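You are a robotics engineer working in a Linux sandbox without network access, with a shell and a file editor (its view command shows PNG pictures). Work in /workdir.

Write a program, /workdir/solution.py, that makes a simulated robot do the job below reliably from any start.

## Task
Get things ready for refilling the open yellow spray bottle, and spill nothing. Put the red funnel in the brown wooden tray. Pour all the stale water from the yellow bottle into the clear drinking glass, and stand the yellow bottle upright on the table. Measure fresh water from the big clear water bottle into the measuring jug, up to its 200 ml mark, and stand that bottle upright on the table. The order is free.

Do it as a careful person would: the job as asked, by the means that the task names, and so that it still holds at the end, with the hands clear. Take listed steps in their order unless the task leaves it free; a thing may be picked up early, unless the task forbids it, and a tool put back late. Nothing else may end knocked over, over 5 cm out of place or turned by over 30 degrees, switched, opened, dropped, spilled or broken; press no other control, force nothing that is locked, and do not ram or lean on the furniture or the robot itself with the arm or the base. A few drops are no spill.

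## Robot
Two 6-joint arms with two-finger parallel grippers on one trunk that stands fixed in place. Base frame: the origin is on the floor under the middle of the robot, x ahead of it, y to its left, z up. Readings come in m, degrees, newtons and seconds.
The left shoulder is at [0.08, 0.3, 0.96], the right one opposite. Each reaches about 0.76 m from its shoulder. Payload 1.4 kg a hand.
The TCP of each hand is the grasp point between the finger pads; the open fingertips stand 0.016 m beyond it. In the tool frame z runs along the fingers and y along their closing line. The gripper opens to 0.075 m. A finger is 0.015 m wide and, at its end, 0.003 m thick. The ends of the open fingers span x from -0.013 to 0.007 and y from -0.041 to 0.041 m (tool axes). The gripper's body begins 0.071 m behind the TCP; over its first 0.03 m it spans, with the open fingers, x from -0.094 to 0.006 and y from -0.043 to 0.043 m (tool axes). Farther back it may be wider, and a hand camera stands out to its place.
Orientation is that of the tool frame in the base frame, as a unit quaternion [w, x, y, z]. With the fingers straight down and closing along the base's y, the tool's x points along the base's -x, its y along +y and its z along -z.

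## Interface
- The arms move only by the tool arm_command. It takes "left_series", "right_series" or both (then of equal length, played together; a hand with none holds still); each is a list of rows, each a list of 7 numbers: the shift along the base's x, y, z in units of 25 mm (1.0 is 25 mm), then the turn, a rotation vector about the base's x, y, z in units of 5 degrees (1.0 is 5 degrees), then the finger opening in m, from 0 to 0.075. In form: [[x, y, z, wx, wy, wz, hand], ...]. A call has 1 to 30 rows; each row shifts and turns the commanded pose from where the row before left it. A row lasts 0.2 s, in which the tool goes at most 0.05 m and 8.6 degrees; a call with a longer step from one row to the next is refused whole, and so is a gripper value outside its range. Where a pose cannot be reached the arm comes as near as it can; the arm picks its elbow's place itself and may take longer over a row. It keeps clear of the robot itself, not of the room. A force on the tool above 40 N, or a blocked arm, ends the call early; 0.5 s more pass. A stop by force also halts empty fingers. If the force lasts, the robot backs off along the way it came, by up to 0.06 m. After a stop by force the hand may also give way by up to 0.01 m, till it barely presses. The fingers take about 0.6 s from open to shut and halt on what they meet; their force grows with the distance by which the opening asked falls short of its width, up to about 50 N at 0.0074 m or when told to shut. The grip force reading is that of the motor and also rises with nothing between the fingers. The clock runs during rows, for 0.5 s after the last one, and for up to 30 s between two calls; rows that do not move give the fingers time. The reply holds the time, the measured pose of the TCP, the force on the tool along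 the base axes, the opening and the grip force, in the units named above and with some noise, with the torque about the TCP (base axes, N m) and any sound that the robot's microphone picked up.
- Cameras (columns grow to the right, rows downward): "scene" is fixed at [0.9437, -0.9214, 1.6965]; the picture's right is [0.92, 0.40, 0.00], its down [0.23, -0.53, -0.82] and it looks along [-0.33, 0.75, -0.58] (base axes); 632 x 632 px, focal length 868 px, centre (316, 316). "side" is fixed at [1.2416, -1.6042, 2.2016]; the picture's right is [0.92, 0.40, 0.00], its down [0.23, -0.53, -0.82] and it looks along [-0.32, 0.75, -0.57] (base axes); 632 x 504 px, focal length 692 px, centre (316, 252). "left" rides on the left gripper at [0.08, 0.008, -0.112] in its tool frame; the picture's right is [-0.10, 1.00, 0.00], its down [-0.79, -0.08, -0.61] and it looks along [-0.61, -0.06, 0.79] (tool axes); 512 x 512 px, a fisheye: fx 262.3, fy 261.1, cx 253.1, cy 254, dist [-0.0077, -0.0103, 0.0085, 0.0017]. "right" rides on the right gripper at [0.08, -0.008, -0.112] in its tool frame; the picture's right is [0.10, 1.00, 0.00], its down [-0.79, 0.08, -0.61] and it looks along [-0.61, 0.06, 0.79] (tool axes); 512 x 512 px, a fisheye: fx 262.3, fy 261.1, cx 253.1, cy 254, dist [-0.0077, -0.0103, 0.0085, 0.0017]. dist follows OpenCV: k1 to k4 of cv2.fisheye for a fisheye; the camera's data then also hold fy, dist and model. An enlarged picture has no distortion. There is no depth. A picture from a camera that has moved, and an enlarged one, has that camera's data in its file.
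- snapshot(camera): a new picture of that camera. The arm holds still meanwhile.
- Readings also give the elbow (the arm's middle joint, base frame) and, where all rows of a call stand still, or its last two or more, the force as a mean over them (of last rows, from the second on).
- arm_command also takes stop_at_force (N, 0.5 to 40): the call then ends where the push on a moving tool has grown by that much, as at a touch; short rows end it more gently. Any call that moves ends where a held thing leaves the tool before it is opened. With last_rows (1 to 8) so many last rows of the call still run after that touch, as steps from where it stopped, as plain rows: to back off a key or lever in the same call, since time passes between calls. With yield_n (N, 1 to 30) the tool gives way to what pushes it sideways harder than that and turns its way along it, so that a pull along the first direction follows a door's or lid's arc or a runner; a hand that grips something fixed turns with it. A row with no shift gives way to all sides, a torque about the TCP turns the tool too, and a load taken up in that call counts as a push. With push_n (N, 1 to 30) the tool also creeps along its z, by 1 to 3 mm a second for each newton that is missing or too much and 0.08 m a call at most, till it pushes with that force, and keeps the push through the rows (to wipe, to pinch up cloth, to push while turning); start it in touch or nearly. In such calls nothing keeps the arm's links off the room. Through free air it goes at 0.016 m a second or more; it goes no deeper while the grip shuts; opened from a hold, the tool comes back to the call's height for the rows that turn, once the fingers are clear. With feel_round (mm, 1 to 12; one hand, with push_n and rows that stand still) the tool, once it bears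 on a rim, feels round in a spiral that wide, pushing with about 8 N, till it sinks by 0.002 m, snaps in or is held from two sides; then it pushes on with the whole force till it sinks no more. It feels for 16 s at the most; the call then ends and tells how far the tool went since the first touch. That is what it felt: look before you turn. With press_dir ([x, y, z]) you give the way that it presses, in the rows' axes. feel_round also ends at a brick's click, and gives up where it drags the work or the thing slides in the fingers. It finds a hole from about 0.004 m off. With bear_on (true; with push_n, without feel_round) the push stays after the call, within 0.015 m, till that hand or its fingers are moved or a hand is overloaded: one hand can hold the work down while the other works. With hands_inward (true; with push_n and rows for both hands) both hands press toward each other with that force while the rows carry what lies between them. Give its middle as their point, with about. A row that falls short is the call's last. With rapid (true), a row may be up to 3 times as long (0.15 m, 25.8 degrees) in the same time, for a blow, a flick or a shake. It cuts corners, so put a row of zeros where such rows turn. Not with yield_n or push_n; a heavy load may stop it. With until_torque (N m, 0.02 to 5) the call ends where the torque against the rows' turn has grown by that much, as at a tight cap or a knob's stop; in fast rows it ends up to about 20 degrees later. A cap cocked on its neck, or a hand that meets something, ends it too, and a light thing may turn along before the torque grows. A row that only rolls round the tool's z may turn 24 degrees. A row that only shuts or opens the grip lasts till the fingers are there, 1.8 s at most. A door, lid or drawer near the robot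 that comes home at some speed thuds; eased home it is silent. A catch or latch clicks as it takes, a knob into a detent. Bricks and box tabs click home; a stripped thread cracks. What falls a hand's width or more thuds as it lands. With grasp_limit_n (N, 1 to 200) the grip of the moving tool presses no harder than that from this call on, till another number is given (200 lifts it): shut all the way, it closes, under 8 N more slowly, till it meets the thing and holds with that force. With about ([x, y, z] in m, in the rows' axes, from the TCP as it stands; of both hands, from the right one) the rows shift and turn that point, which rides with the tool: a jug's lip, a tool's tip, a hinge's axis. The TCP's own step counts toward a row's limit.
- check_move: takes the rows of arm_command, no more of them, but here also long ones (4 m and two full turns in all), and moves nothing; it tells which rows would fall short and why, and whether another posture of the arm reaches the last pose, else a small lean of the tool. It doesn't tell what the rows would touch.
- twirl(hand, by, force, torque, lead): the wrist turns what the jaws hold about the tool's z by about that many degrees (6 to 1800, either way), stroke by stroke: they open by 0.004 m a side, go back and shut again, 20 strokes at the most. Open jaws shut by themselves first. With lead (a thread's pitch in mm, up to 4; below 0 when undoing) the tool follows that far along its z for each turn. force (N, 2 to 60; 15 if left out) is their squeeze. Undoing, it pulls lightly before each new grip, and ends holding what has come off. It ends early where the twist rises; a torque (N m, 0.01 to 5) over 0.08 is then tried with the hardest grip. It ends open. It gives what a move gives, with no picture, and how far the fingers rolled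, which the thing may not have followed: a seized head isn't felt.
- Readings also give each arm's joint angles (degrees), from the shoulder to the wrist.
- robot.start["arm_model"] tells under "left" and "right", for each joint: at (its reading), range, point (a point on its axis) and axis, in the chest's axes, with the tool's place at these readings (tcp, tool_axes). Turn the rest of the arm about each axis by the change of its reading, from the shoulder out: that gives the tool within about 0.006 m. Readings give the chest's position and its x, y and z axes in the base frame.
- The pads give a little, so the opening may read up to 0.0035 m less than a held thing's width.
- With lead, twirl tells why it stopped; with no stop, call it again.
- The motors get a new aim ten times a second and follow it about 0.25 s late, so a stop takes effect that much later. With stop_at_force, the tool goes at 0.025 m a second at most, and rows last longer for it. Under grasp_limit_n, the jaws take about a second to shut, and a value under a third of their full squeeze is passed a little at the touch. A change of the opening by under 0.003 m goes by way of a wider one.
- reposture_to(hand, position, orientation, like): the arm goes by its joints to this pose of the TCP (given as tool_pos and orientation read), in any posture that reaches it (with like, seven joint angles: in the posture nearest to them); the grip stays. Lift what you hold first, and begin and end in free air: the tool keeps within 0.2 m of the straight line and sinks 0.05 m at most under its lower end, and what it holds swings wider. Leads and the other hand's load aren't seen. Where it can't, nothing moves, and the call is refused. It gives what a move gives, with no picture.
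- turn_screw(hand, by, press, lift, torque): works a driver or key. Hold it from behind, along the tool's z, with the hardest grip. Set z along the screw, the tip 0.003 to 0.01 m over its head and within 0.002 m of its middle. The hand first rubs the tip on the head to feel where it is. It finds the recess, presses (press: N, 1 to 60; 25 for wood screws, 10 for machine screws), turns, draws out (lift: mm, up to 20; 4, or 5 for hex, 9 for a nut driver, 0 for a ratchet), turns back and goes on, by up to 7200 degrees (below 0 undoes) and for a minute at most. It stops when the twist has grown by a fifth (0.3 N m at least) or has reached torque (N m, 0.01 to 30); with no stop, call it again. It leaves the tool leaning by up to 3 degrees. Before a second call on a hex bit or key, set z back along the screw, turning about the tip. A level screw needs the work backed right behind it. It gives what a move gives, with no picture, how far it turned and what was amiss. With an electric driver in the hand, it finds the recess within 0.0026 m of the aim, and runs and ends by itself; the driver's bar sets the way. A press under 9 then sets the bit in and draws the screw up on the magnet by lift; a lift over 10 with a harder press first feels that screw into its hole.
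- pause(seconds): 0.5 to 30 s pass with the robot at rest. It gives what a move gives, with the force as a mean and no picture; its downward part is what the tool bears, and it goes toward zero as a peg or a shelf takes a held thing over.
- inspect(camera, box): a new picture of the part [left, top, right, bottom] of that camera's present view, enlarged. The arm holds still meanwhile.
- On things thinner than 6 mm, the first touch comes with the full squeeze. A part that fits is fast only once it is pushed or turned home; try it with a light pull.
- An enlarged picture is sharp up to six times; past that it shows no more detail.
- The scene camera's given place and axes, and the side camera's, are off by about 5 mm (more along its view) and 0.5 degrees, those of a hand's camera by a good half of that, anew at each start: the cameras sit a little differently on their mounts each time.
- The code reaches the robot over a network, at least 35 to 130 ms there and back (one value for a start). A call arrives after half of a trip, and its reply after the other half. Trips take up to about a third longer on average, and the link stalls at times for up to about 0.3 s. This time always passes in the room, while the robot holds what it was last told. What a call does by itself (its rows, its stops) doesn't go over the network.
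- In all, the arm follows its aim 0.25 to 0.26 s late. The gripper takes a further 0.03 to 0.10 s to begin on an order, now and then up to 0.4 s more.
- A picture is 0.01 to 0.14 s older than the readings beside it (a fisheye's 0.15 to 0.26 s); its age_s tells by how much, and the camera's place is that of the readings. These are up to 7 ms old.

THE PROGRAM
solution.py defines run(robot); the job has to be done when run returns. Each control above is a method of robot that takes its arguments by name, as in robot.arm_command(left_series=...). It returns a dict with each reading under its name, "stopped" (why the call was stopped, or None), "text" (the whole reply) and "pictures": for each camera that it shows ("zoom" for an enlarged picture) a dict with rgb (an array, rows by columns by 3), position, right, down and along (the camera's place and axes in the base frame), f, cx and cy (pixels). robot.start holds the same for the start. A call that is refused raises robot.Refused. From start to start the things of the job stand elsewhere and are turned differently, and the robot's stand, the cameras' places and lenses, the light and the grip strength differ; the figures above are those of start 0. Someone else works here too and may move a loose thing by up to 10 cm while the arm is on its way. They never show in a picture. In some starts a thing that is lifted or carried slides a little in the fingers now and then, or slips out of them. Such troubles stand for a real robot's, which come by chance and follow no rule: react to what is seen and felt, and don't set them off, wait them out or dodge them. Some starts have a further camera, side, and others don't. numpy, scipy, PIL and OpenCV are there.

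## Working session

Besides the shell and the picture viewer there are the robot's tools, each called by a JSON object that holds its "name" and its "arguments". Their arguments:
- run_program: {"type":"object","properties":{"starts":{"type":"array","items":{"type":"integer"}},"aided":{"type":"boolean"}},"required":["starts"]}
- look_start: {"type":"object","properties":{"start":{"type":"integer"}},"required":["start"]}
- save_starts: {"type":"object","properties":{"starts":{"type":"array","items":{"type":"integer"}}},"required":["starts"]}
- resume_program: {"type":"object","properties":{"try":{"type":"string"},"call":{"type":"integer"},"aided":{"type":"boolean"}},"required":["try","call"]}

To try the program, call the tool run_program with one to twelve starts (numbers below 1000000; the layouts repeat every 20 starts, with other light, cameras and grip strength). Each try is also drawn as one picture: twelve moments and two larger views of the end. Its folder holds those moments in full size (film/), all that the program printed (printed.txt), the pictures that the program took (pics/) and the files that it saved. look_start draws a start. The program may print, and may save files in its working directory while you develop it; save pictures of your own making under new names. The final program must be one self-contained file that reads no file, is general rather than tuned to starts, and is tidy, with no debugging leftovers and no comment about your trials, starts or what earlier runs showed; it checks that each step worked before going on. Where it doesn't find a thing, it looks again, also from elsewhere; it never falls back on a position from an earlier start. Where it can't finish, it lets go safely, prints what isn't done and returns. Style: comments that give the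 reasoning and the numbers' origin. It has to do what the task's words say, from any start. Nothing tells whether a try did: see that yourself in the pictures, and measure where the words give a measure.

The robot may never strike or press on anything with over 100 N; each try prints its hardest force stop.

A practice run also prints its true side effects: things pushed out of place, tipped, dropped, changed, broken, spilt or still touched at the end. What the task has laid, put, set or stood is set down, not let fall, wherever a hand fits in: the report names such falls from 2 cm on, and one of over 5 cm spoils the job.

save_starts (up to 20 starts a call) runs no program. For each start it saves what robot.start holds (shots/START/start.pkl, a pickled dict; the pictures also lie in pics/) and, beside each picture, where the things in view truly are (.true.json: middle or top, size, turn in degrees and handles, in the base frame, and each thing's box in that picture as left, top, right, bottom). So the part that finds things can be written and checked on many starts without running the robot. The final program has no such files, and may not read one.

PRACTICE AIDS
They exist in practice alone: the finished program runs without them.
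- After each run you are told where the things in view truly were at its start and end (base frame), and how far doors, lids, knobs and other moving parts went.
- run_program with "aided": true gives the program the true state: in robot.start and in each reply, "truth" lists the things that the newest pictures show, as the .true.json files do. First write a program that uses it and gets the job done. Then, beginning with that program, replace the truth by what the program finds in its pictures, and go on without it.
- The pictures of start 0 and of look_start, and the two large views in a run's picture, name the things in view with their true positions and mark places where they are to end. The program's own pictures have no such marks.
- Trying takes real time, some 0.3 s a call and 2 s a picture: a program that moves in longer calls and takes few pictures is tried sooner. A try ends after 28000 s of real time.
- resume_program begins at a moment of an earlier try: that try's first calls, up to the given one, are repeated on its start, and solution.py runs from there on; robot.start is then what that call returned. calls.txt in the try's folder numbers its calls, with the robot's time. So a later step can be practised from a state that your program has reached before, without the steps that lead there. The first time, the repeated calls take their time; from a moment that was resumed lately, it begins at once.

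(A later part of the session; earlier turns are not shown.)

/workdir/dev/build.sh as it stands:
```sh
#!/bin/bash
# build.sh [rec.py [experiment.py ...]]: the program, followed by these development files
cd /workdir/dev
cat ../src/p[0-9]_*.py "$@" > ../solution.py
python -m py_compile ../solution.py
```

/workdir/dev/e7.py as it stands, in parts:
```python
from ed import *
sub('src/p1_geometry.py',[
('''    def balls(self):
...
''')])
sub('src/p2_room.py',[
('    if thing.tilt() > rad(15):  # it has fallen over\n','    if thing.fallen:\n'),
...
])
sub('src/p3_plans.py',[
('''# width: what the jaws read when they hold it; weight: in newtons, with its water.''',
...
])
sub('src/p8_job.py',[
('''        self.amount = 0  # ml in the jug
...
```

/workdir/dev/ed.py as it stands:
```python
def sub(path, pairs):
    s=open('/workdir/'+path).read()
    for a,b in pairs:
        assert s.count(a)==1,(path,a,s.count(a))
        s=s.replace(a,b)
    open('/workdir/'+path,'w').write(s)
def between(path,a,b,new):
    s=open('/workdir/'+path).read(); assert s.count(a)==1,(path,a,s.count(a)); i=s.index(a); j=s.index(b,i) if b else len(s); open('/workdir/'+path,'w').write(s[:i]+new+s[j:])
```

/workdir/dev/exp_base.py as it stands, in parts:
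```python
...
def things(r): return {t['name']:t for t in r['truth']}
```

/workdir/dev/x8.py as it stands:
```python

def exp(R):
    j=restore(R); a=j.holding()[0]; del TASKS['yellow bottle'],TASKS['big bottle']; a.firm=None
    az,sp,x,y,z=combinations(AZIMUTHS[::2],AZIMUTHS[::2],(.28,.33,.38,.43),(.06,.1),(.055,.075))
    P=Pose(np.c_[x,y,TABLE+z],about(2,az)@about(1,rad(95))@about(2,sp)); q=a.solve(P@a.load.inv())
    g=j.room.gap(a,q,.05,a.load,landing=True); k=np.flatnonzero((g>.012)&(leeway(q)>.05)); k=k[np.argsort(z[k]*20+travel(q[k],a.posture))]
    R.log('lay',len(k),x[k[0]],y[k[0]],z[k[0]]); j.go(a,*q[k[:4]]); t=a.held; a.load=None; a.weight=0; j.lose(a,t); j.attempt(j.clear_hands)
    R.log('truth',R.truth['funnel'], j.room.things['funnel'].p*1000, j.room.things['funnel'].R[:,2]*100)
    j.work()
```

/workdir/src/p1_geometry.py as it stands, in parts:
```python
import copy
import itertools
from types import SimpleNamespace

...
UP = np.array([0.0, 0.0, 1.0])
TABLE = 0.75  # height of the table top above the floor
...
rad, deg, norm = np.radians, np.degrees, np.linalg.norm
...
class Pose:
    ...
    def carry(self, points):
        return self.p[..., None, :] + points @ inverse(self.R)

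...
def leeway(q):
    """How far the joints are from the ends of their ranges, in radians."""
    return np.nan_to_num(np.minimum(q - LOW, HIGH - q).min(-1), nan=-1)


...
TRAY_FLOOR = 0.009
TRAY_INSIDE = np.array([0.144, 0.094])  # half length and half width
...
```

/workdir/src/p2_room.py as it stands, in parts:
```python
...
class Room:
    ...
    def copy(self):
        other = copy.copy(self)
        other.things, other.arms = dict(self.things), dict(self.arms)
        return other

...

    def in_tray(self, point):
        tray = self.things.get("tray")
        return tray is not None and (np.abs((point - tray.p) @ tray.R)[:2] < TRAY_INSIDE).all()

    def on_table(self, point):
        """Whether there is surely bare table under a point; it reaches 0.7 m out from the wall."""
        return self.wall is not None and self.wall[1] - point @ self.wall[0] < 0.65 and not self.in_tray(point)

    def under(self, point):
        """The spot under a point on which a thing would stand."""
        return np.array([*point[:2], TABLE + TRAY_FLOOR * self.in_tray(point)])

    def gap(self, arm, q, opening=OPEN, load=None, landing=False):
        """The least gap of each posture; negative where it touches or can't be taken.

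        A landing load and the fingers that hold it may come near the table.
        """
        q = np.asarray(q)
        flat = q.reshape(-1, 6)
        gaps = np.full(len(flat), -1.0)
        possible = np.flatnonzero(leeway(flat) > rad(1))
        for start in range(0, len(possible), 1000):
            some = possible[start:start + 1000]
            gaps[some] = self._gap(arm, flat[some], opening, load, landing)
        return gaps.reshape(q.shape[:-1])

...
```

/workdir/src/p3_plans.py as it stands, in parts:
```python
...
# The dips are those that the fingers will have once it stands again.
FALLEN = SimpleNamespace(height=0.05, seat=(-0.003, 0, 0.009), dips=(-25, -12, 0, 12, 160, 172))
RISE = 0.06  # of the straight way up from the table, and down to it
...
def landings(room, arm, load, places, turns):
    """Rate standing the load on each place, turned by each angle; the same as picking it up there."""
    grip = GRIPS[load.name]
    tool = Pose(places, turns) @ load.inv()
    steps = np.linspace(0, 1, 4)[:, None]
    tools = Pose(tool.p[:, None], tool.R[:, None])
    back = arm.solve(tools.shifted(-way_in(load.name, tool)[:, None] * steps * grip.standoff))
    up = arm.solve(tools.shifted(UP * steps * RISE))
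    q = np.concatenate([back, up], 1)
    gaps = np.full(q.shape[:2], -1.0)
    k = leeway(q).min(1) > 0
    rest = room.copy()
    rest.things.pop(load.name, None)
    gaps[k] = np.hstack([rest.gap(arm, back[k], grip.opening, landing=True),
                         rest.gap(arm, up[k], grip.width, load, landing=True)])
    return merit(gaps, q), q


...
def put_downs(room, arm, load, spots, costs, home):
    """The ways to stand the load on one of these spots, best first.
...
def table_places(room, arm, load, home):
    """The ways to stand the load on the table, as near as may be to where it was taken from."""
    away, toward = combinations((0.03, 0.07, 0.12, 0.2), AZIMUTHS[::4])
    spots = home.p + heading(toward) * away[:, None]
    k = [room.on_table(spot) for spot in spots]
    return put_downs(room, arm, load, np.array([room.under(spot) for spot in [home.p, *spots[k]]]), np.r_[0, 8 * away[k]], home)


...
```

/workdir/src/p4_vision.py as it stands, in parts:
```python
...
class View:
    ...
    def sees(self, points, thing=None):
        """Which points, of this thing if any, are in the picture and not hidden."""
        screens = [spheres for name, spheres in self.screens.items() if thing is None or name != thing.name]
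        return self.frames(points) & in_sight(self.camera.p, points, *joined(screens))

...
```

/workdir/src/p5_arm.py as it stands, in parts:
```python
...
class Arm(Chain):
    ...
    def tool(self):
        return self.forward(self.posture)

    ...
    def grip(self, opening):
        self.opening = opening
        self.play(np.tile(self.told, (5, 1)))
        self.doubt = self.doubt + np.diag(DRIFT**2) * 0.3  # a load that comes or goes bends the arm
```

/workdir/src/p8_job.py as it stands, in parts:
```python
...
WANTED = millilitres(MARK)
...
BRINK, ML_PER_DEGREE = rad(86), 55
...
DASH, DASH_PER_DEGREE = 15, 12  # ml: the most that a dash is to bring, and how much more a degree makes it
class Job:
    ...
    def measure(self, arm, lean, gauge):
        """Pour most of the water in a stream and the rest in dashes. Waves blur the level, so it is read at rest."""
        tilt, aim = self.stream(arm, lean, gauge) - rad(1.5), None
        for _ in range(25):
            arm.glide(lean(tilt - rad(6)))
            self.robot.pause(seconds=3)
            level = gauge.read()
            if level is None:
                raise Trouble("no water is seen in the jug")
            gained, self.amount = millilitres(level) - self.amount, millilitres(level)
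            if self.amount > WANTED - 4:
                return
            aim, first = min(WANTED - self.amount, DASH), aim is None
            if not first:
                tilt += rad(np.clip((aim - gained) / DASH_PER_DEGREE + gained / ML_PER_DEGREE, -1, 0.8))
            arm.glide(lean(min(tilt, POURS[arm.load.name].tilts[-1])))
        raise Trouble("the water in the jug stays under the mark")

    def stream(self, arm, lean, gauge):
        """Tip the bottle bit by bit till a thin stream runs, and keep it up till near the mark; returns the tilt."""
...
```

```bash
cd /workdir/dev; export OMP_NUM_THREADS=1; python - <<'E'
from ed import *
sub('src/p2_room.py',[
("""    def in_tray(self, point):
        tray = self.things.get("tray")
        return tray is not None and (np.abs((point - tray.p) @ tray.R)[:2] < TRAY_INSIDE).all()
""","""    def in_tray(self, points):
        tray = self.things.get("tray")
        return tray is not None and (np.abs((points - tray.p) @ tray.R)[..., :2] < TRAY_INSIDE).all(-1)
"""),
("""    def under(self, point):
        \"\"\"The spot under a point on which a thing would stand.\"\"\"
        return np.array([*point[:2], TABLE + TRAY_FLOOR * self.in_tray(point)])
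""","""    def under(self, points):
        \"\"\"The spots under these points on which a thing would stand.\"\"\"
        return points * [1, 1, 0] + np.multiply.outer(TABLE + TRAY_FLOOR * self.in_tray(points), UP)
"""),
("""        A landing load and the fingers that hold it may come near the table.
""","""        A landing load and the fingers that hold it may come near the table; landings() sees to their tips.
""")])
sub('src/p3_plans.py',[
("FALLEN = SimpleNamespace(height=0.05, seat=(-0.003, 0, 0.009)","FALLEN = SimpleNamespace(height=0.047, seat=(-0.003, 0, 0.011)"),
("""    k = leeway(q).min(1) > 0
    rest = room.copy()
""","""    tips = tool.carry(np.array([(x, y * (grip.opening / 2 + 0.003), 0.016) for x in (-0.013, 0.007) for y in (-1, 1)]))
    k = (leeway(q).min(1) > 0) & ((tips - room.under(tips))[..., 2].min(1) > 0.002)
    rest = room.copy()
"""),
("""    k = [room.on_table(spot) for spot in spots]
    return put_downs(room, arm, load, np.array([room.under(spot) for spot in [home.p, *spots[k]]]), np.r_[0, 8 * away[k]], home)
""","""    k = [room.on_table(spot) for spot in spots]
    return put_downs(room, arm, load, room.under(np.vstack([home.p, spots[k]])), np.r_[0, 8 * away[k]], home)
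""")])
E
python fl4.py .047 .011; ./build.sh rec.py state.py x8.py
```

```text
['.047', '.011'] 24 [(-50, np.int64(12)), (0, np.int64(12)), (2, np.int64(12)), (3, np.int64(11)), (4, np.int64(11))]
```

{"name": "resume_program", "arguments": {"try": "018_start36", "call": 46, "aided": true}}

```text
start 36: the program ran to its end; ended at 180 s after 111 calls; force stops 0; side effects: none; picture: runs/022_start36/film.png
truly, at the start (base frame, m): funnel middle [0.23, 0.039, 0.782], turned -94.0 degrees; tray top [0.68, 0.04, 0.759], turned -90.0 degrees; yellow spray bottle middle [0.491, 0.29, 0.827], turned 2.0 degrees; tumbler middle [0.281, 0.204, 0.796], turned 127.0 degrees; pine table top [0.528, 0.25, 0.75], turned -90.0 degrees; big water bottle middle [0.318, -0.132, 0.908], turned 177.0 degrees; measuring jug middle [0.465, -0.002, 0.822], turned -109.0 degrees; sponge middle [0.51, 0.45, 0.766]; paper towel middle [0.579, -0.349, 0.757], its own corners [[0.492, -0.284, 0.754], [0.491, -0.286, 0.755], [0.685, -0.329, 0.757], [0.685, -0.328, 0.756]], 54% lying open; paper towel middle [0.578, -0.347, 0.755], its own corners [[0.491, -0.283, 0.752], [0.491, -0.283, 0.753], [0.684, -0.326, 0.755], [0.684, -0.326, 0.755]], 54% lying open; paper towel middle [0.586, -0.333, 0.751], its own corners [[0.526, -0.271, 0.75], [0.526, -0.271, 0.751], [0.67, -0.311, 0.751], [0.67, -0.311, 0.75]], 54% lying open; paper towel middle [0.587, -0.335, 0.752], its own corners [[0.525, -0.273, 0.752], [0.525, -0.274, 0.752], [0.672, -0.313, 0.752], [0.672, -0.313, 0.751]], 55% lying open; paper towel middle [0.592, -0.346, 0.754], its own corners [[0.518, -0.28, 0.754], [0.518, -0.28, 0.755], [0.69, -0.327, 0.754], [0.69, -0.327, 0.753]], 54% lying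 open; paper towel middle [0.594, -0.344, 0.753], its own corners [[0.522, -0.275, 0.753], [0.522, -0.275, 0.753], [0.692, -0.33, 0.751], [0.692, -0.329, 0.75]], 54% lying open; teaspoon middle [0.505, 0.59, 0.757], turned -82.0 degrees; hand mirror middle [0.64, 0.53, 0.756], turned -86.0 degrees
truly, at the end (base frame, m): funnel middle [0.651, 0.101, 0.791], turned 83.0 degrees; tray top [0.68, 0.04, 0.759], turned -90.0 degrees; yellow spray bottle middle [0.491, 0.29, 0.827], turned 2.0 degrees; tumbler middle [0.281, 0.204, 0.796], turned 127.0 degrees; pine table top [0.528, 0.25, 0.75], turned -90.0 degrees; big water bottle middle [0.318, -0.132, 0.908], turned 177.0 degrees; measuring jug middle [0.418, -0.068, 0.822], turned -110.0 degrees
truly, parts that move: blue sprayer trigger turns from 0 (shut) to 24 (open) degrees: -0 at the start, -0 to -0 on the way, -0 at the end; blue sprayer nozzle turns from 0 (shut) to 180 (open) degrees: 180 at the start, 180 to 180 on the way, 180 at the end; yellow sprayer trigger turns from 0 (shut) to 24 (open) degrees: -0 at the start, -0 to -0 on the way, -0 at the end
Done: putting the funnel in the tray.
The jug holds about 0 ml.
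```

```bash
cd /workdir; grep -v "hand \|way " runs/022_start36/log.txt | cut -c1-200 | head -50
```

```text
0 52s lay 25 0.43 0.1 0.055
12 69s == clear_hands  wall 46
27 82s      search fun 3 old 0.20/1.0 new 0.85 [-150.  109.   35.]
29 82s truth {'name': 'funnel', 'centre': [0.376, 0.123, 0.772], 'size': [0.091, 0.08, 0.064], 'yaw': -71.0, 'tilt': 119, 'foot_top_z': [0.712, 0.831]} [400.5 137.6 786. ] [-78.5 -37.3 -49.5]
29 82s == take funnel wall 135
55 133s    taken left 0.0145 36.6 tilt 119.3
59 133s      load 0.89 d [ 6.5  4.8 -0.8] tilt 119.3 > 119.0 w 0.0145
59 133s == put l fun wall 203
80 150s      load 0.86 d [-3.5  0.9 -0.9] tilt 24.2 > 25.5 w 0.0142
90 160s      lowered: foot 26.1 tilt 23.6
99 170s    err {'yel': [2, -1, 0], 'big': [0, 0, 0], 'jug': [1, 0, 0], 'gla': [1, -1, 0], 'tra': [1, -3, 0], 'fun': [0, -3, 0]} 
99 170s == clear_hands  wall 313
111 179s end wall 339 cpu 31
```

View /workdir/runs/022_start36/film.png

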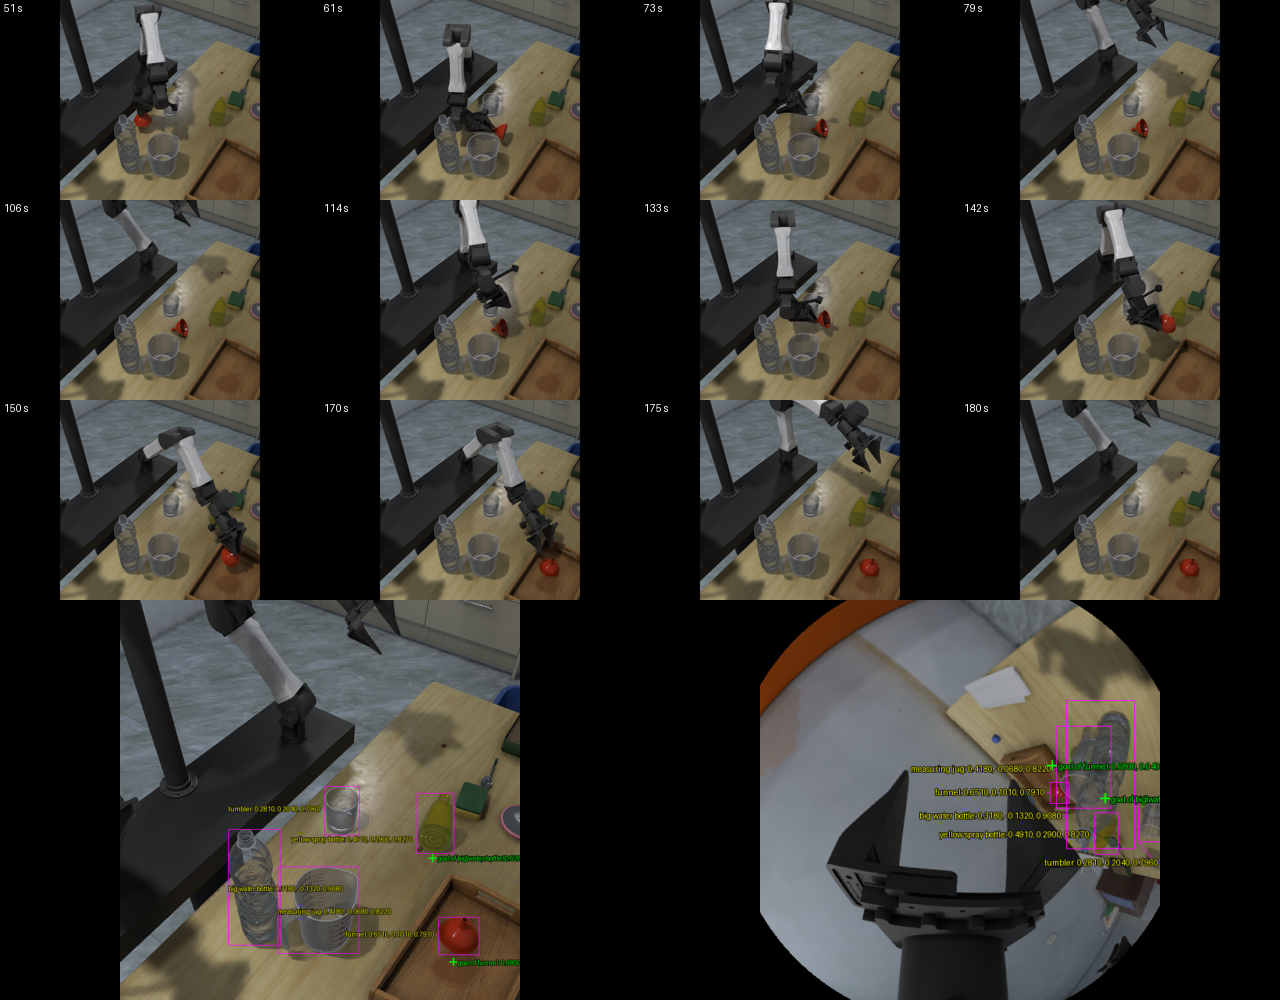

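```bash
cd /workdir; cp -r src bak_src_1425; cat dev/lv.sh; dev/lv.sh runs/016_* runs/018_* 2>&1 | cut -c1-600 | head -60
```

```text
#!/bin/bash
# lv.sh RUN: the levels read while measuring
cd /workdir/runs; for r in "$@"; do echo "--- $r"; grep -E "STOPPED|SOUND|!!|REFUSED" $r/log.txt | cut -c1-170 | head -6; awk '/== stream/{f=1} /== put/{f=0} f' $r/log.txt | grep -E "level|amount" | grep -v None | sed -E 's/ +level//; s/^[0-9]+ //; s/[0-9.]+ mm //; s/ ml tilt /@/' | tr '\n' ';' | cut -c1-900; echo; done
--- runs/016_start10
grep: runs/016_start10/log.txt: No such file or directory
awk: fatal: cannot open file `runs/016_start10/log.txt' for reading: No such file or directory

--- runs/016_start11
grep: runs/016_start11/log.txt: No such file or directory
awk: fatal: cannot open file `runs/016_start11/log.txt' for reading: No such file or directory

--- runs/016_start12
grep: runs/016_start12/log.txt: No such file or directory
awk: fatal: cannot open file `runs/016_start12/log.txt' for reading: No such file or directory

--- runs/016_start17
grep: runs/016_start17/log.txt: No such file or directory
awk: fatal: cannot open file `runs/016_start17/log.txt' for reading: No such file or directory

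--- runs/016_start4
grep: runs/016_start4/log.txt: No such file or directory
awk: fatal: cannot open file `runs/016_start4/log.txt' for reading: No such file or directory

--- runs/016_start7
grep: runs/016_start7/log.txt: No such file or directory
awk: fatal: cannot open file `runs/016_start7/log.txt' for reading: No such file or directory

--- runs/018_start25
grep: runs/018_start25/log.txt: No such file or directory
awk: fatal: cannot open file `runs/018_start25/log.txt' for reading: No such file or directory

--- runs/018_start34
grep: runs/018_start34/log.txt: No such file or directory
awk: fatal: cannot open file `runs/018_start34/log.txt' for reading: No such file or directory

--- runs/018_start35
grep: runs/018_start35/log.txt: No such file or directory
awk: fatal: cannot open file `runs/018_start35/log.txt' for reading: No such file or directory

--- runs/018_start36
grep: runs/018_start36/log.txt: No such file or directory
awk: fatal: cannot open file `runs/018_start36/log.txt' for reading: No such file or directory

--- runs/018_start38
grep: runs/018_start38/log.txt: No such file or directory
awk: fatal: cannot open file `runs/018_start38/log.txt' for reading: No such file or directory

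--- runs/018_start39
grep: runs/018_start39/log.txt: No such file or directory
awk: fatal: cannot open file `runs/018_start39/log.txt' for reading: No such file or directory
```

```bash
cd /workdir/runs; ../dev/lv.sh 016_* 018_* 2>&1 | cut -c1-700 | head -60; cat 018_start25/printed.txt; ls 018_start25 | head
```

```text
--- 016_start10

--- 016_start11

--- 016_start12

--- 016_start17

--- 016_start4
32 33s !! review the glass did not stay in place 

--- 016_start7

--- 018_start25
311s 84@91.9;312s 93@92.8;313s 107@92.8;314s 116@93.2;315s 136@93.5;320s 154@86.5;325s 158@86.2;331s 160@87.1;336s 175@88.6;342s 188@88.3;348s 196@88.2;348s    amount 196;

--- 018_start34
332s 80@91.9;333s 86@91.9;334s 98@92.7;335s 114@92.7;336s 126@93.6;337s 146@93.6;342s 161@87.3;348s 168@87.6;353s 180@88.2;359s 193@89.1;364s 200@89.0;364s    amount 200;

--- 018_start35
303s 86@91.0;304s 101@91.9;305s 106@93.1;306s 142@93.1;307s 154@93.1;311s 177@88.5;316s 197@89.5;316s    amount 197;

--- 018_start36
26 30s !! review the jug did not stay in place 
67 68s STOPPED stopped in row 4 (left hand): the held thing left the tool; the commanded pose is now the measured one
69 70s !! arrive the funnel has slipped out of the fingers 
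111 102s !! review the funnel did not stay in place 
145 135s !! review the funnel did not stay in place 
180 169s !! review the funnel did not stay in place 
346s 109@92.4;347s 123@93.2;348s 140@93.2;349s 155@94.0;354s 179@88.0;359s 187@88.0;364s 193@88.6;370s 203@88.8;370s    amount 203;

--- 018_start38
295s 82@91.9;296s 83@92.6;297s 102@92.6;298s 113@93.6;299s 133@93.6;304s 148@87.5;309s 155@87.4;315s 168@88.8;320s 196@89.2;320s    amount 196;

--- 018_start39
342s 71@92.1;343s 77@92.2;344s 89@93.4;345s 107@93.5;346s 126@94.5;347s 161@94.9;351s 183@90.5;357s 206@91.1;357s    amount 206;

Done: putting the funnel in the tray.
Done: emptying the yellow bottle into the glass and standing it up.
Done: measuring 200 ml into the jug and standing the big bottle up.
The jug holds about 196 ml.
calls.txt
film
film.png
log.txt
pics
printed.txt
rec.pkl
solution.py
```

```bash
cd /workdir/dev; export OMP_NUM_THREADS=1; python - <<'E'
from ed import *
sub('src/p8_job.py',[
("""        tilt, aim = self.stream(arm, lean, gauge) - rad(1.5), None
        for _ in range(25):
""","""        tilt, aim = self.stream(arm, lean, gauge) - rad(2), None
        for _ in range(30):
"""),
("""            if self.amount > WANTED - 4:
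                return
            aim, first = min(WANTED - self.amount, DASH), aim is None
            if not first:
                tilt += rad(np.clip((aim - gained) / DASH_PER_DEGREE + gained / ML_PER_DEGREE, -1, 0.8))
""","""            if self.amount > WANTED - 3:
                return
            # The wrist's friction can double a dash, and none can be taken back: so aim at half of what is missing.
            aim, first = min((WANTED - self.amount) / 2, DASH), aim is None
            if not first:
                tilt += rad(np.clip((aim - gained) / DASH_PER_DEGREE + gained / ML_PER_DEGREE, -1, 0.5))
""")])
sub('src/p1_geometry.py',[("import copy\nimport itertools\n",'''"""Get things ready for refilling the yellow spray bottle.

The funnel goes into the tray, the yellow bottle is emptied into the glass, and 200 ml are measured from
the big bottle into the jug. Each bottle is then stood where it was taken from.

- The things are found by laying their known outlines over the pictures of all cameras.
- The hands are some degrees off their readings, so each hand's camera corrects a model of its arm
  from the things that it sees.
- A grip is chosen together with its use, so that the same hold also serves to pour and to put down.
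- The things are looked at again all along the way, and the width of the jaws is watched. Whatever has moved,
  slid or fallen is found anew and taken again.
- The water is measured by reading its level against the height of the jug's mark.
"""

import copy
import itertools
''')])
E
./build.sh; timeout 500 python fake2.py 3 2>&1 | tail -8; ./build.sh rec.py
```

```text
Trouble: the water was not seen to come to rest in the glass.
Done: putting the funnel in the tray.
Done: emptying the yellow bottle into the glass and standing it up.
Done: measuring 200 ml into the jug and standing the big bottle up.
The jug holds about 200 ml.
359.1999999999949 265
```

{"name": "run_program", "arguments": {"starts": [40,41,42,43,46,48,49,53], "aided": false}}

```text
start 40: the program ran to its end; ended at 492 s after 524 calls; force stops 0; side effects: none; picture: runs/023_start40/film.png
truly, at the start (base frame, m): funnel middle [0.504, -0.174, 0.782], turned -6.0 degrees; tray top [0.735, 0.156, 0.759], turned -45.0 degrees; yellow spray bottle middle [0.42, 0.148, 0.827], turned -4.0 degrees; tumbler middle [0.445, -0.064, 0.796], turned -44.0 degrees; pine table top [0.479, 0.197, 0.75], turned -45.0 degrees; big water bottle middle [0.643, -0.218, 0.908], turned 45.0 degrees; measuring jug middle [0.611, -0.003, 0.822], turned -45.0 degrees; sponge middle [0.325, 0.325, 0.766]; hand mirror middle [0.361, 0.474, 0.756], turned -41.0 degrees; teaspoon middle [0.223, 0.421, 0.757], turned -37.0 degrees; yellow sprayer nozzle middle [0.42, 0.527, 0.764], turned to 180.0 degrees (shut 0.0, open 180.0); yellow sprayer trigger middle [0.404, 0.543, 0.787], turned to -0.0 degrees (shut 0.0, open 24.0); spray head middle [0.358, 0.59, 0.823], turned 135.0 degrees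; blue sprayer trigger middle [0.772, 0.377, 0.903], turned to -0.0 degrees (shut 0.0, open 24.0); blue sprayer nozzle middle [0.769, 0.381, 0.935], turned to 180.0 degrees (shut 0.0, open 180.0); wooden tray middle [0.735, 0.156, 0.781], turned -45.0 degrees
truly, at the end (base frame, m): funnel middle [0.689, 0.186, 0.791], turned 15.0 degrees; tray top [0.735, 0.156, 0.759], turned -45.0 degrees; yellow spray bottle middle [0.427, 0.13, 0.827], turned 2.0 degrees; tumbler middle [0.445, -0.064, 0.796], turned -44.0 degrees; pine table top [0.479, 0.197, 0.75], turned -45.0 degrees; big water bottle middle [0.649, -0.224, 0.908], turned 44.0 degrees; measuring jug middle [0.611, -0.003, 0.822], turned -45.0 degrees; sponge middle [0.325, 0.325, 0.766]; teaspoon middle [0.223, 0.421, 0.757], turned -37.0 degrees
truly, parts that move: yellow sprayer nozzle turns from 0 (shut) to 180 (open) degrees: 180 at the start, 180 to 180 on the way, 180 at the end; yellow sprayer trigger turns from 0 (shut) to 24 (open) degrees: -0 at the start, -0 to -0 on the way, -0 at the end; blue sprayer trigger turns from 0 (shut) to 24 (open) degrees: -0 at the start, -0 to -0 on the way, -0 at the end; blue sprayer nozzle turns from 0 (shut) to 180 (open) degrees: 180 at the start, 180 to 180 on the way, 180 at the end
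Trouble: the yellow bottle has slipped out of the fingers.
Done: putting the funnel in the tray.
Done: emptying the yellow bottle into the glass and standing it up.
Done: measuring 200 ml into the jug and standing the big bottle up.
The jug holds about 198 ml.

start 41: the program ran to its end; ended at 420 s after 463 calls; force stops 0; side effects: none; picture: runs/023_start41/film.png
truly, at the start (base frame, m): funnel middle [0.324, 0.103, 0.782], turned 10.0 degrees; tray top [0.78, 0.14, 0.759], turned -90.0 degrees; yellow spray bottle middle [0.564, 0.36, 0.827], turned 10.0 degrees; tumbler middle [0.333, 0.213, 0.796], turned -99.0 degrees; pine table top [0.628, 0.35, 0.75], turned -90.0 degrees; big water bottle middle [0.465, -0.09, 0.908], turned -143.0 degrees; measuring jug middle [0.58, 0.115, 0.822], turned -90.0 degrees; paper towel middle [0.679, -0.249, 0.757], its own corners [[0.592, -0.184, 0.754], [0.591, -0.186, 0.755], [0.785, -0.229, 0.757], [0.785, -0.228, 0.756]], 54% lying open; paper towel middle [0.678, -0.247, 0.755], its own corners [[0.591, -0.183, 0.752], [0.591, -0.183, 0.753], [0.784, -0.226, 0.755], [0.784, -0.226, 0.755]], 54% lying open; paper towel middle [0.686, -0.233, 0.751], its own corners [[0.626, -0.171, 0.75], [0.626, -0.171, 0.751], [0.77, -0.211, 0.751], [0.77, -0.211, 0.75]], 54% lying open; paper towel middle [0.687, -0.235, 0.752], its own corners [[0.625, -0.173, 0.752], [0.625, -0.174, 0.752], [0.772, -0.213, 0.752], [0.772, -0.213, 0.751]], 55% lying open; paper towel middle [0.692, -0.246, 0.754], its own corners [[0.618, -0.18, 0.754], [0.618, -0.18, 0.755], [0.79, -0.227, 0.754], [0.79, -0.227, 0.753]], 54% lying open; paper towel middle [0.694, -0.244, 0.753], its own corners [[0.622, -0.175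, 0.753], [0.622, -0.175, 0.753], [0.792, -0.23, 0.751], [0.792, -0.229, 0.75]], 54% lying open; sponge middle [0.61, 0.55, 0.766]; wooden tray middle [0.78, 0.14, 0.781], turned -90.0 degrees; teaspoon middle [0.605, 0.69, 0.757], turned -82.0 degrees
truly, at the end (base frame, m): funnel middle [0.745, 0.223, 0.791], turned -51.0 degrees; tray top [0.78, 0.14, 0.759], turned -90.0 degrees; yellow spray bottle middle [0.569, 0.363, 0.827], turned 10.0 degrees; tumbler middle [0.333, 0.213, 0.796], turned -99.0 degrees; pine table top [0.628, 0.35, 0.75], turned -90.0 degrees; big water bottle middle [0.468, -0.096, 0.908], turned -147.0 degrees; measuring jug middle [0.58, 0.115, 0.822], turned -90.0 degrees
truly, parts that move: blue sprayer trigger turns from 0 (shut) to 24 (open) degrees: -0 at the start, -0 to -0 on the way, -0 at the end; blue sprayer nozzle turns from 0 (shut) to 180 (open) degrees: 180 at the start, 180 to 180 on the way, 180 at the end; yellow sprayer trigger turns from 0 (shut) to 24 (open) degrees: -0 at the start, -0 to -0 on the way, -0 at the end; yellow sprayer nozzle turns from 0 (shut) to 180 (open) degrees: 180 at the start, 180 to 180 on the way, 180 at the end
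Done: putting the funnel in the tray.
Done: emptying the yellow bottle into the glass and standing it up.
Done: measuring 200 ml into the jug and standing the big bottle up.
The jug holds about 198 ml.

start 42: the program ran to its end; ended at 432 s after 548 calls; force stops 0; side effects: none; picture: runs/023_start42/film.png
truly, at the start (base frame, m): funnel middle [0.371, 0.071, 0.782], turned -163.0 degrees; tray top [0.73, -0.01, 0.759], turned -90.0 degrees; yellow spray bottle middle [0.551, 0.177, 0.827], turned -161.0 degrees; tumbler middle [0.379, 0.249, 0.796], turned -55.0 degrees; pine table top [0.578, 0.2, 0.75], turned -90.0 degrees; big water bottle middle [0.609, -0.268, 0.908], turned -77.0 degrees; measuring jug middle [0.534, -0.085, 0.822], turned -81.0 degrees; sponge middle [0.56, 0.4, 0.766]; paper towel middle [0.628, -0.397, 0.755], its own corners [[0.541, -0.333, 0.752], [0.541, -0.333, 0.753], [0.734, -0.376, 0.755], [0.734, -0.376, 0.755]], 54% lying open; paper towel middle [0.629, -0.399, 0.757], its own corners [[0.542, -0.334, 0.754], [0.541, -0.336, 0.755], [0.735, -0.379, 0.757], [0.735, -0.378, 0.756]], 54% lying open; paper towel middle [0.636, -0.383, 0.751], its own corners [[0.576, -0.321, 0.75], [0.576, -0.321, 0.751], [0.72, -0.361, 0.751], [0.72, -0.361, 0.75]], 54% lying open; paper towel middle [0.637, -0.385, 0.752], its own corners [[0.575, -0.323, 0.752], [0.575, -0.324, 0.752], [0.722, -0.363, 0.752], [0.722, -0.363, 0.751]], 55% lying open; paper towel middle [0.642, -0.396, 0.754], its own corners [[0.568, -0.33, 0.754], [0.568, -0.33, 0.755], [0.74, -0.377, 0.754], [0.74, -0.377, 0.753]], 54% lying open; paper towel middle [0.644, -0.394, 0.753], its own corners [[0.572, -0.325, 0.753], [0.572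, -0.325, 0.753], [0.742, -0.38, 0.751], [0.742, -0.379, 0.75]], 54% lying open; teaspoon middle [0.555, 0.54, 0.757], turned -82.0 degrees; hand mirror middle [0.69, 0.48, 0.756], turned -86.0 degrees
truly, at the end (base frame, m): funnel middle [0.689, 0.047, 0.791], turned -133.0 degrees; tray top [0.73, -0.01, 0.759], turned -90.0 degrees; yellow spray bottle middle [0.553, 0.175, 0.827], turned -161.0 degrees; tumbler middle [0.379, 0.249, 0.796], turned -55.0 degrees; pine table top [0.578, 0.2, 0.75], turned -90.0 degrees; big water bottle middle [0.533, -0.268, 0.908], turned -78.0 degrees; measuring jug middle [0.534, -0.085, 0.822], turned -81.0 degrees
truly, parts that move: blue sprayer nozzle turns from 0 (shut) to 180 (open) degrees: 180 at the start, 180 to 180 on the way, 180 at the end; blue sprayer trigger turns from 0 (shut) to 24 (open) degrees: -0 at the start, -0 to -0 on the way, -0 at the end; yellow sprayer nozzle turns from 0 (shut) to 180 (open) degrees: 180 at the start, 180 to 180 on the way, 180 at the end; yellow sprayer trigger turns from 0 (shut) to 24 (open) degrees: -0 at the start, -0 to -0 on the way, -0 at the end
Planning anew: the big bottle did not stay in place.
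Done: putting the funnel in the tray.
Done: emptying the yellow bottle into the glass and standing it up.
Done: measuring 200 ml into the jug and standing the big bottle up.
The jug holds about 200 ml.

start 43: the program ran to its end; ended at 409 s after 429 calls; force stops 0; side effects: none; picture: runs/023_start43/film.png
truly, at the start (base frame, m): funnel middle [0.312, 0.04, 0.782], turned -68.0 degrees; tray top [0.68, -0.01, 0.759], turned -90.0 degrees; yellow spray bottle middle [0.592, 0.25, 0.827], turned -8.0 degrees; tumbler middle [0.374, 0.209, 0.796], turned -92.0 degrees; pine table top [0.528, 0.2, 0.75], turned -90.0 degrees; big water bottle middle [0.37, -0.185, 0.908], turned 9.0 degrees; measuring jug middle [0.463, -0.01, 0.822], turned -82.0 degrees; sponge middle [0.51, 0.4, 0.766]; paper towel middle [0.578, -0.397, 0.755], its own corners [[0.491, -0.333, 0.752], [0.491, -0.333, 0.753], [0.684, -0.376, 0.755], [0.684, -0.376, 0.755]], 54% lying open; paper towel middle [0.579, -0.399, 0.757], its own corners [[0.492, -0.334, 0.754], [0.491, -0.336, 0.755], [0.685, -0.379, 0.757], [0.685, -0.378, 0.756]], 54% lying open; paper towel middle [0.586, -0.383, 0.751], its own corners [[0.526, -0.321, 0.75], [0.526, -0.321, 0.751], [0.67, -0.361, 0.751], [0.67, -0.361, 0.75]], 54% lying open; paper towel middle [0.587, -0.385, 0.752], its own corners [[0.525, -0.323, 0.752], [0.525, -0.324, 0.752], [0.672, -0.363, 0.752], [0.672, -0.363, 0.751]], 55% lying open; paper towel middle [0.592, -0.396, 0.754], its own corners [[0.518, -0.33, 0.754], [0.518, -0.33, 0.755], [0.69, -0.377, 0.754], [0.69, -0.377, 0.753]], 54% lying open; paper towel middle [0.594, -0.394, 0.753], its own corners [[0.522, -0.325, 0.753], [0.522, -0.325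, 0.753], [0.692, -0.38, 0.751], [0.692, -0.379, 0.75]], 54% lying open; teaspoon middle [0.505, 0.54, 0.757], turned -82.0 degrees; hand mirror middle [0.64, 0.48, 0.756], turned -86.0 degrees
truly, at the end (base frame, m): funnel middle [0.675, 0.046, 0.791], turned -23.0 degrees; tray top [0.68, -0.01, 0.759], turned -90.0 degrees; yellow spray bottle middle [0.598, 0.25, 0.827], turned -8.0 degrees; tumbler middle [0.374, 0.209, 0.796], turned -92.0 degrees; pine table top [0.528, 0.2, 0.75], turned -90.0 degrees; big water bottle middle [0.369, -0.191, 0.908], turned 10.0 degrees; measuring jug middle [0.463, -0.01, 0.822], turned -82.0 degrees
truly, parts that move: blue sprayer nozzle turns from 0 (shut) to 180 (open) degrees: 180 at the start, 180 to 180 on the way, 180 at the end; blue sprayer trigger turns from 0 (shut) to 24 (open) degrees: -0 at the start, -0 to -0 on the way, -0 at the end; yellow sprayer trigger turns from 0 (shut) to 24 (open) degrees: -0 at the start, -0 to -0 on the way, -0 at the end; yellow sprayer nozzle turns from 0 (shut) to 180 (open) degrees: 180 at the start, 180 to 180 on the way, 180 at the end; kitchen scale tare button slides from 0 (shut) to 2 (open) mm: -0 at the start, -0 to -0 on the way, -0 at the end
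Done: putting the funnel in the tray.
Done: emptying the yellow bottle into the glass and standing it up.
Done: measuring 200 ml into the jug and standing the big bottle up.
The jug holds about 200 ml.

start 46: the program ran to its end; ended at 465 s after 492 calls; force stops 0; side effects: none; picture: runs/023_start46/film.png
truly, at the start (base frame, m): funnel middle [0.366, 0.018, 0.782], turned 172.0 degrees; tray top [0.73, 0.09, 0.759], turned -90.0 degrees; yellow spray bottle middle [0.538, 0.369, 0.827], turned 59.0 degrees; tumbler middle [0.327, 0.202, 0.796], turned -129.0 degrees; pine table top [0.578, 0.3, 0.75], turned -90.0 degrees; big water bottle middle [0.37, -0.142, 0.908], turned -161.0 degrees; measuring jug middle [0.523, 0.069, 0.822], turned -78.0 degrees; paper towel middle [0.629, -0.299, 0.757], its own corners [[0.542, -0.234, 0.754], [0.541, -0.236, 0.755], [0.735, -0.279, 0.757], [0.735, -0.278, 0.756]], 54% lying open; paper towel middle [0.628, -0.297, 0.755], its own corners [[0.541, -0.233, 0.752], [0.541, -0.233, 0.753], [0.734, -0.276, 0.755], [0.734, -0.276, 0.755]], 54% lying open; paper towel middle [0.636, -0.283, 0.751], its own corners [[0.576, -0.221, 0.75], [0.576, -0.221, 0.751], [0.72, -0.261, 0.751], [0.72, -0.261, 0.75]], 54% lying open; paper towel middle [0.637, -0.285, 0.752], its own corners [[0.575, -0.223, 0.752], [0.575, -0.224, 0.752], [0.722, -0.263, 0.752], [0.722, -0.263, 0.751]], 55% lying open; paper towel middle [0.642, -0.296, 0.754], its own corners [[0.568, -0.23, 0.754], [0.568, -0.23, 0.755], [0.74, -0.277, 0.754], [0.74, -0.277, 0.753]], 54% lying open; paper towel middle [0.644, -0.294, 0.753], its own corners [[0.572, -0.225, 0.753], [0.572, -0.225, 0.753], [0.742, -0.28, 0.751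], [0.742, -0.279, 0.75]], 54% lying open; sponge middle [0.56, 0.5, 0.766]; teaspoon middle [0.555, 0.64, 0.757], turned -82.0 degrees; hand mirror middle [0.69, 0.58, 0.756], turned -86.0 degrees
truly, at the end (base frame, m): funnel middle [0.712, 0.144, 0.791], turned -162.0 degrees; tray top [0.73, 0.09, 0.759], turned -90.0 degrees; yellow spray bottle middle [0.543, 0.369, 0.827], turned 56.0 degrees; tumbler middle [0.327, 0.202, 0.796], turned -129.0 degrees; pine table top [0.578, 0.3, 0.75], turned -90.0 degrees; big water bottle middle [0.373, -0.145, 0.908], turned -159.0 degrees; measuring jug middle [0.523, 0.069, 0.822], turned -78.0 degrees
truly, parts that move: blue sprayer nozzle turns from 0 (shut) to 180 (open) degrees: 180 at the start, 180 to 180 on the way, 180 at the end; blue sprayer trigger turns from 0 (shut) to 24 (open) degrees: -0 at the start, -0 to -0 on the way, -0 at the end; yellow sprayer nozzle turns from 0 (shut) to 180 (open) degrees: 180 at the start, 180 to 180 on the way, 180 at the end; yellow sprayer trigger turns from 0 (shut) to 24 (open) degrees: -0 at the start, -0 to -0 on the way, -0 at the end
Done: putting the funnel in the tray.
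Done: emptying the yellow bottle into the glass and standing it up.
Done: measuring 200 ml into the jug and standing the big bottle up.
The jug holds about 196 ml.

start 48: the program ran to its end; ended at 390 s after 423 calls; force stops 0; side effects: none; picture: runs/023_start48/film.png
truly, at the start (base frame, m): funnel middle [0.383, -0.017, 0.782], turned 125.0 degrees; tray top [0.721, -0.019, 0.759], turned -88.0 degrees; yellow spray bottle middle [0.526, 0.211, 0.827], turned 86.0 degrees; tumbler middle [0.397, 0.153, 0.796], turned -111.0 degrees; pine table top [0.578, 0.2, 0.75], turned -90.0 degrees; big water bottle middle [0.494, -0.22, 0.908], turned 5.0 degrees; measuring jug middle [0.524, 0.016, 0.822], turned 89.0 degrees; sponge middle [0.56, 0.4, 0.766]; teaspoon middle [0.555, 0.54, 0.757], turned -82.0 degrees; hand mirror middle [0.69, 0.48, 0.756], turned -86.0 degrees; paper towel middle [0.628, -0.397, 0.755], its own corners [[0.541, -0.333, 0.752], [0.541, -0.333, 0.753], [0.734, -0.376, 0.755], [0.734, -0.376, 0.755]], 54% lying open; paper towel middle [0.629, -0.399, 0.757], its own corners [[0.542, -0.334, 0.754], [0.541, -0.336, 0.755], [0.735, -0.379, 0.757], [0.735, -0.378, 0.756]], 54% lying open; paper towel middle [0.636, -0.383, 0.751], its own corners [[0.576, -0.321, 0.75], [0.576, -0.321, 0.751], [0.72, -0.361, 0.751], [0.72, -0.361, 0.75]], 54% lying open; paper towel middle [0.637, -0.385, 0.752], its own corners [[0.575, -0.323, 0.752], [0.575, -0.324, 0.752], [0.722, -0.363, 0.752], [0.722, -0.363, 0.751]], 55% lying open; paper towel middle [0.642, -0.396, 0.754], its own corners [[0.568, -0.33, 0.754], [0.568, -0.33, 0.755], [0.74, -0.377, 0.754], [0.74, -0.377, 0.753]], 54% lying open; paper towel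 middle [0.644, -0.394, 0.753], its own corners [[0.572, -0.325, 0.753], [0.572, -0.325, 0.753], [0.742, -0.38, 0.751], [0.742, -0.379, 0.75]], 54% lying open
truly, at the end (base frame, m): funnel middle [0.699, 0.04, 0.791], turned 140.0 degrees; tray top [0.721, -0.019, 0.759], turned -88.0 degrees; yellow spray bottle middle [0.53, 0.213, 0.827], turned 87.0 degrees; tumbler middle [0.397, 0.153, 0.796], turned -111.0 degrees; pine table top [0.578, 0.2, 0.75], turned -90.0 degrees; big water bottle middle [0.493, -0.222, 0.908], turned 0.0 degrees; measuring jug middle [0.524, 0.016, 0.822], turned 89.0 degrees
truly, parts that move: blue sprayer trigger turns from 0 (shut) to 24 (open) degrees: -0 at the start, -0 to -0 on the way, -0 at the end; blue sprayer nozzle turns from 0 (shut) to 180 (open) degrees: 180 at the start, 180 to 180 on the way, 180 at the end; yellow sprayer nozzle turns from 0 (shut) to 180 (open) degrees: 180 at the start, 180 to 180 on the way, 180 at the end; yellow sprayer trigger turns from 0 (shut) to 24 (open) degrees: -0 at the start, -0 to -0 on the way, -0 at the end
Done: putting the funnel in the tray.
Done: emptying the yellow bottle into the glass and standing it up.
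Done: measuring 200 ml into the jug and standing the big bottle up.
The jug holds about 201 ml.

start 49: the program ran to its end; ended at 377 s after 457 calls; force stops 0; side effects: none; picture: runs/023_start49/film.png
truly, at the start (base frame, m): funnel middle [0.518, -0.133, 0.782], turned -47.0 degrees; tray top [0.735, 0.226, 0.759], turned -45.0 degrees; yellow spray bottle middle [0.436, 0.24, 0.827], turned -160.0 degrees; tumbler middle [0.433, -0.045, 0.796], turned 98.0 degrees; pine table top [0.479, 0.267, 0.75], turned -45.0 degrees; big water bottle middle [0.745, -0.088, 0.908], turned -87.0 degrees; measuring jug middle [0.611, 0.067, 0.822], turned -45.0 degrees; sponge middle [0.325, 0.396, 0.766]; teaspoon middle [0.223, 0.491, 0.757], turned -37.0 degrees; hand mirror middle [0.361, 0.544, 0.756], turned -41.0 degrees; yellow sprayer nozzle middle [0.42, 0.598, 0.764], turned to 180.0 degrees (shut 0.0, open 180.0); yellow sprayer trigger middle [0.404, 0.614, 0.787], turned to -0.0 degrees (shut 0.0, open 24.0); spray head middle [0.358, 0.66, 0.823], turned 135.0 degrees; seed tray middle [0.113, 0.651, 0.772], turned -42.0 degrees; kitchen scale tare button middle [0.236, 0.71, 0.769], slid to -0.0 (shut 0.0, open 0.002)
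truly, at the end (base frame, m): funnel middle [0.689, 0.265, 0.791], turned 52.0 degrees; tray top [0.735, 0.226, 0.759], turned -45.0 degrees; yellow spray bottle middle [0.436, 0.245, 0.827], turned -160.0 degrees; tumbler middle [0.433, -0.045, 0.796], turned 98.0 degrees; pine table top [0.479, 0.267, 0.75], turned -45.0 degrees; big water bottle middle [0.746, -0.092, 0.908], turned -93.0 degrees; measuring jug middle [0.611, 0.067, 0.822], turned -45.0 degrees; sponge middle [0.325, 0.396, 0.766]; teaspoon middle [0.223, 0.491, 0.757], turned -37.0 degrees; hand mirror middle [0.361, 0.544, 0.756], turned -41.0 degrees
truly, parts that move: yellow sprayer nozzle turns from 0 (shut) to 180 (open) degrees: 180 at the start, 180 to 180 on the way, 180 at the end; yellow sprayer trigger turns from 0 (shut) to 24 (open) degrees: -0 at the start, -0 to -0 on the way, -0 at the end; kitchen scale tare button slides from 0 (shut) to 2 (open) mm: -0 at the start, -0 to -0 on the way, -0 at the end; blue sprayer nozzle turns from 0 (shut) to 180 (open) degrees: 180 at the start, 180 to 180 on the way, 180 at the end; blue sprayer trigger turns from 0 (shut) to 24 (open) degrees: -0 at the start, -0 to -0 on the way, -0 at the end
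Done: putting the funnel in the tray.
Done: emptying the yellow bottle into the glass and standing it up.
Done: measuring 200 ml into the jug and standing the big bottle up.
The jug holds about 196 ml.

start 53: the program ran to its end; ended at 421 s after 442 calls; force stops 0; side effects: none; picture: runs/023_start53/film.png
truly, at the start (base frame, m): funnel middle [0.327, -0.161, 0.782], turned -164.0 degrees; tray top [0.78, -0.06, 0.759], turned -90.0 degrees; yellow spray bottle middle [0.562, 0.225, 0.827], turned -156.0 degrees; tumbler middle [0.433, 0.159, 0.796], turned -115.0 degrees; pine table top [0.628, 0.15, 0.75], turned -90.0 degrees; big water bottle middle [0.45, -0.33, 0.908], turned -64.0 degrees; measuring jug middle [0.543, -0.08, 0.822], turned 83.0 degrees; sponge middle [0.61, 0.35, 0.766]; teaspoon middle [0.605, 0.49, 0.757], turned -82.0 degrees; hand mirror middle [0.74, 0.43, 0.756], turned -86.0 degrees; paper towel middle [0.686, -0.433, 0.751], its own corners [[0.626, -0.371, 0.75], [0.626, -0.371, 0.751], [0.77, -0.411, 0.751], [0.77, -0.411, 0.75]], 54% lying open; paper towel middle [0.678, -0.447, 0.755], its own corners [[0.591, -0.383, 0.752], [0.591, -0.383, 0.753], [0.784, -0.426, 0.755], [0.784, -0.426, 0.755]], 54% lying open; paper towel middle [0.679, -0.449, 0.757], its own corners [[0.592, -0.384, 0.754], [0.591, -0.386, 0.755], [0.785, -0.429, 0.757], [0.785, -0.428, 0.756]], 54% lying open; paper towel middle [0.687, -0.435, 0.752], its own corners [[0.625, -0.373, 0.752], [0.625, -0.374, 0.752], [0.772, -0.413, 0.752], [0.772, -0.413, 0.751]], 55% lying open; paper towel middle [0.692, -0.446, 0.754], its own corners [[0.618, -0.38, 0.754], [0.618, -0.38, 0.755], [0.79, -0.427, 0.754], [0.79, -0.427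, 0.753]], 54% lying open; paper towel middle [0.694, -0.444, 0.753], its own corners [[0.622, -0.375, 0.753], [0.622, -0.375, 0.753], [0.792, -0.43, 0.751], [0.792, -0.429, 0.75]], 54% lying open
truly, at the end (base frame, m): funnel middle [0.737, -0.121, 0.791], turned 167.0 degrees; tray top [0.78, -0.06, 0.759], turned -90.0 degrees; yellow spray bottle middle [0.565, 0.225, 0.827], turned -155.0 degrees; tumbler middle [0.433, 0.159, 0.796], turned -115.0 degrees; pine table top [0.628, 0.15, 0.75], turned -90.0 degrees; big water bottle middle [0.445, -0.333, 0.908], turned -71.0 degrees; measuring jug middle [0.543, -0.08, 0.822], turned 83.0 degrees
truly, parts that move: blue sprayer nozzle turns from 0 (shut) to 180 (open) degrees: 180 at the start, 180 to 180 on the way, 180 at the end; blue sprayer trigger turns from 0 (shut) to 24 (open) degrees: -0 at the start, -0 to -0 on the way, -0 at the end; yellow sprayer trigger turns from 0 (shut) to 24 (open) degrees: -0 at the start, -0 to -0 on the way, -0 at the end; yellow sprayer nozzle turns from 0 (shut) to 180 (open) degrees: 180 at the start, 180 to 180 on the way, 180 at the end; kitchen scale tare button slides from 0 (shut) to 2 (open) mm: -0 at the start, -0 to -0 on the way, -0 at the end
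Done: putting the funnel in the tray.
Done: emptying the yellow bottle into the glass and standing it up.
Done: measuring 200 ml into the jug and standing the big bottle up.
The jug holds about 197 ml.
```

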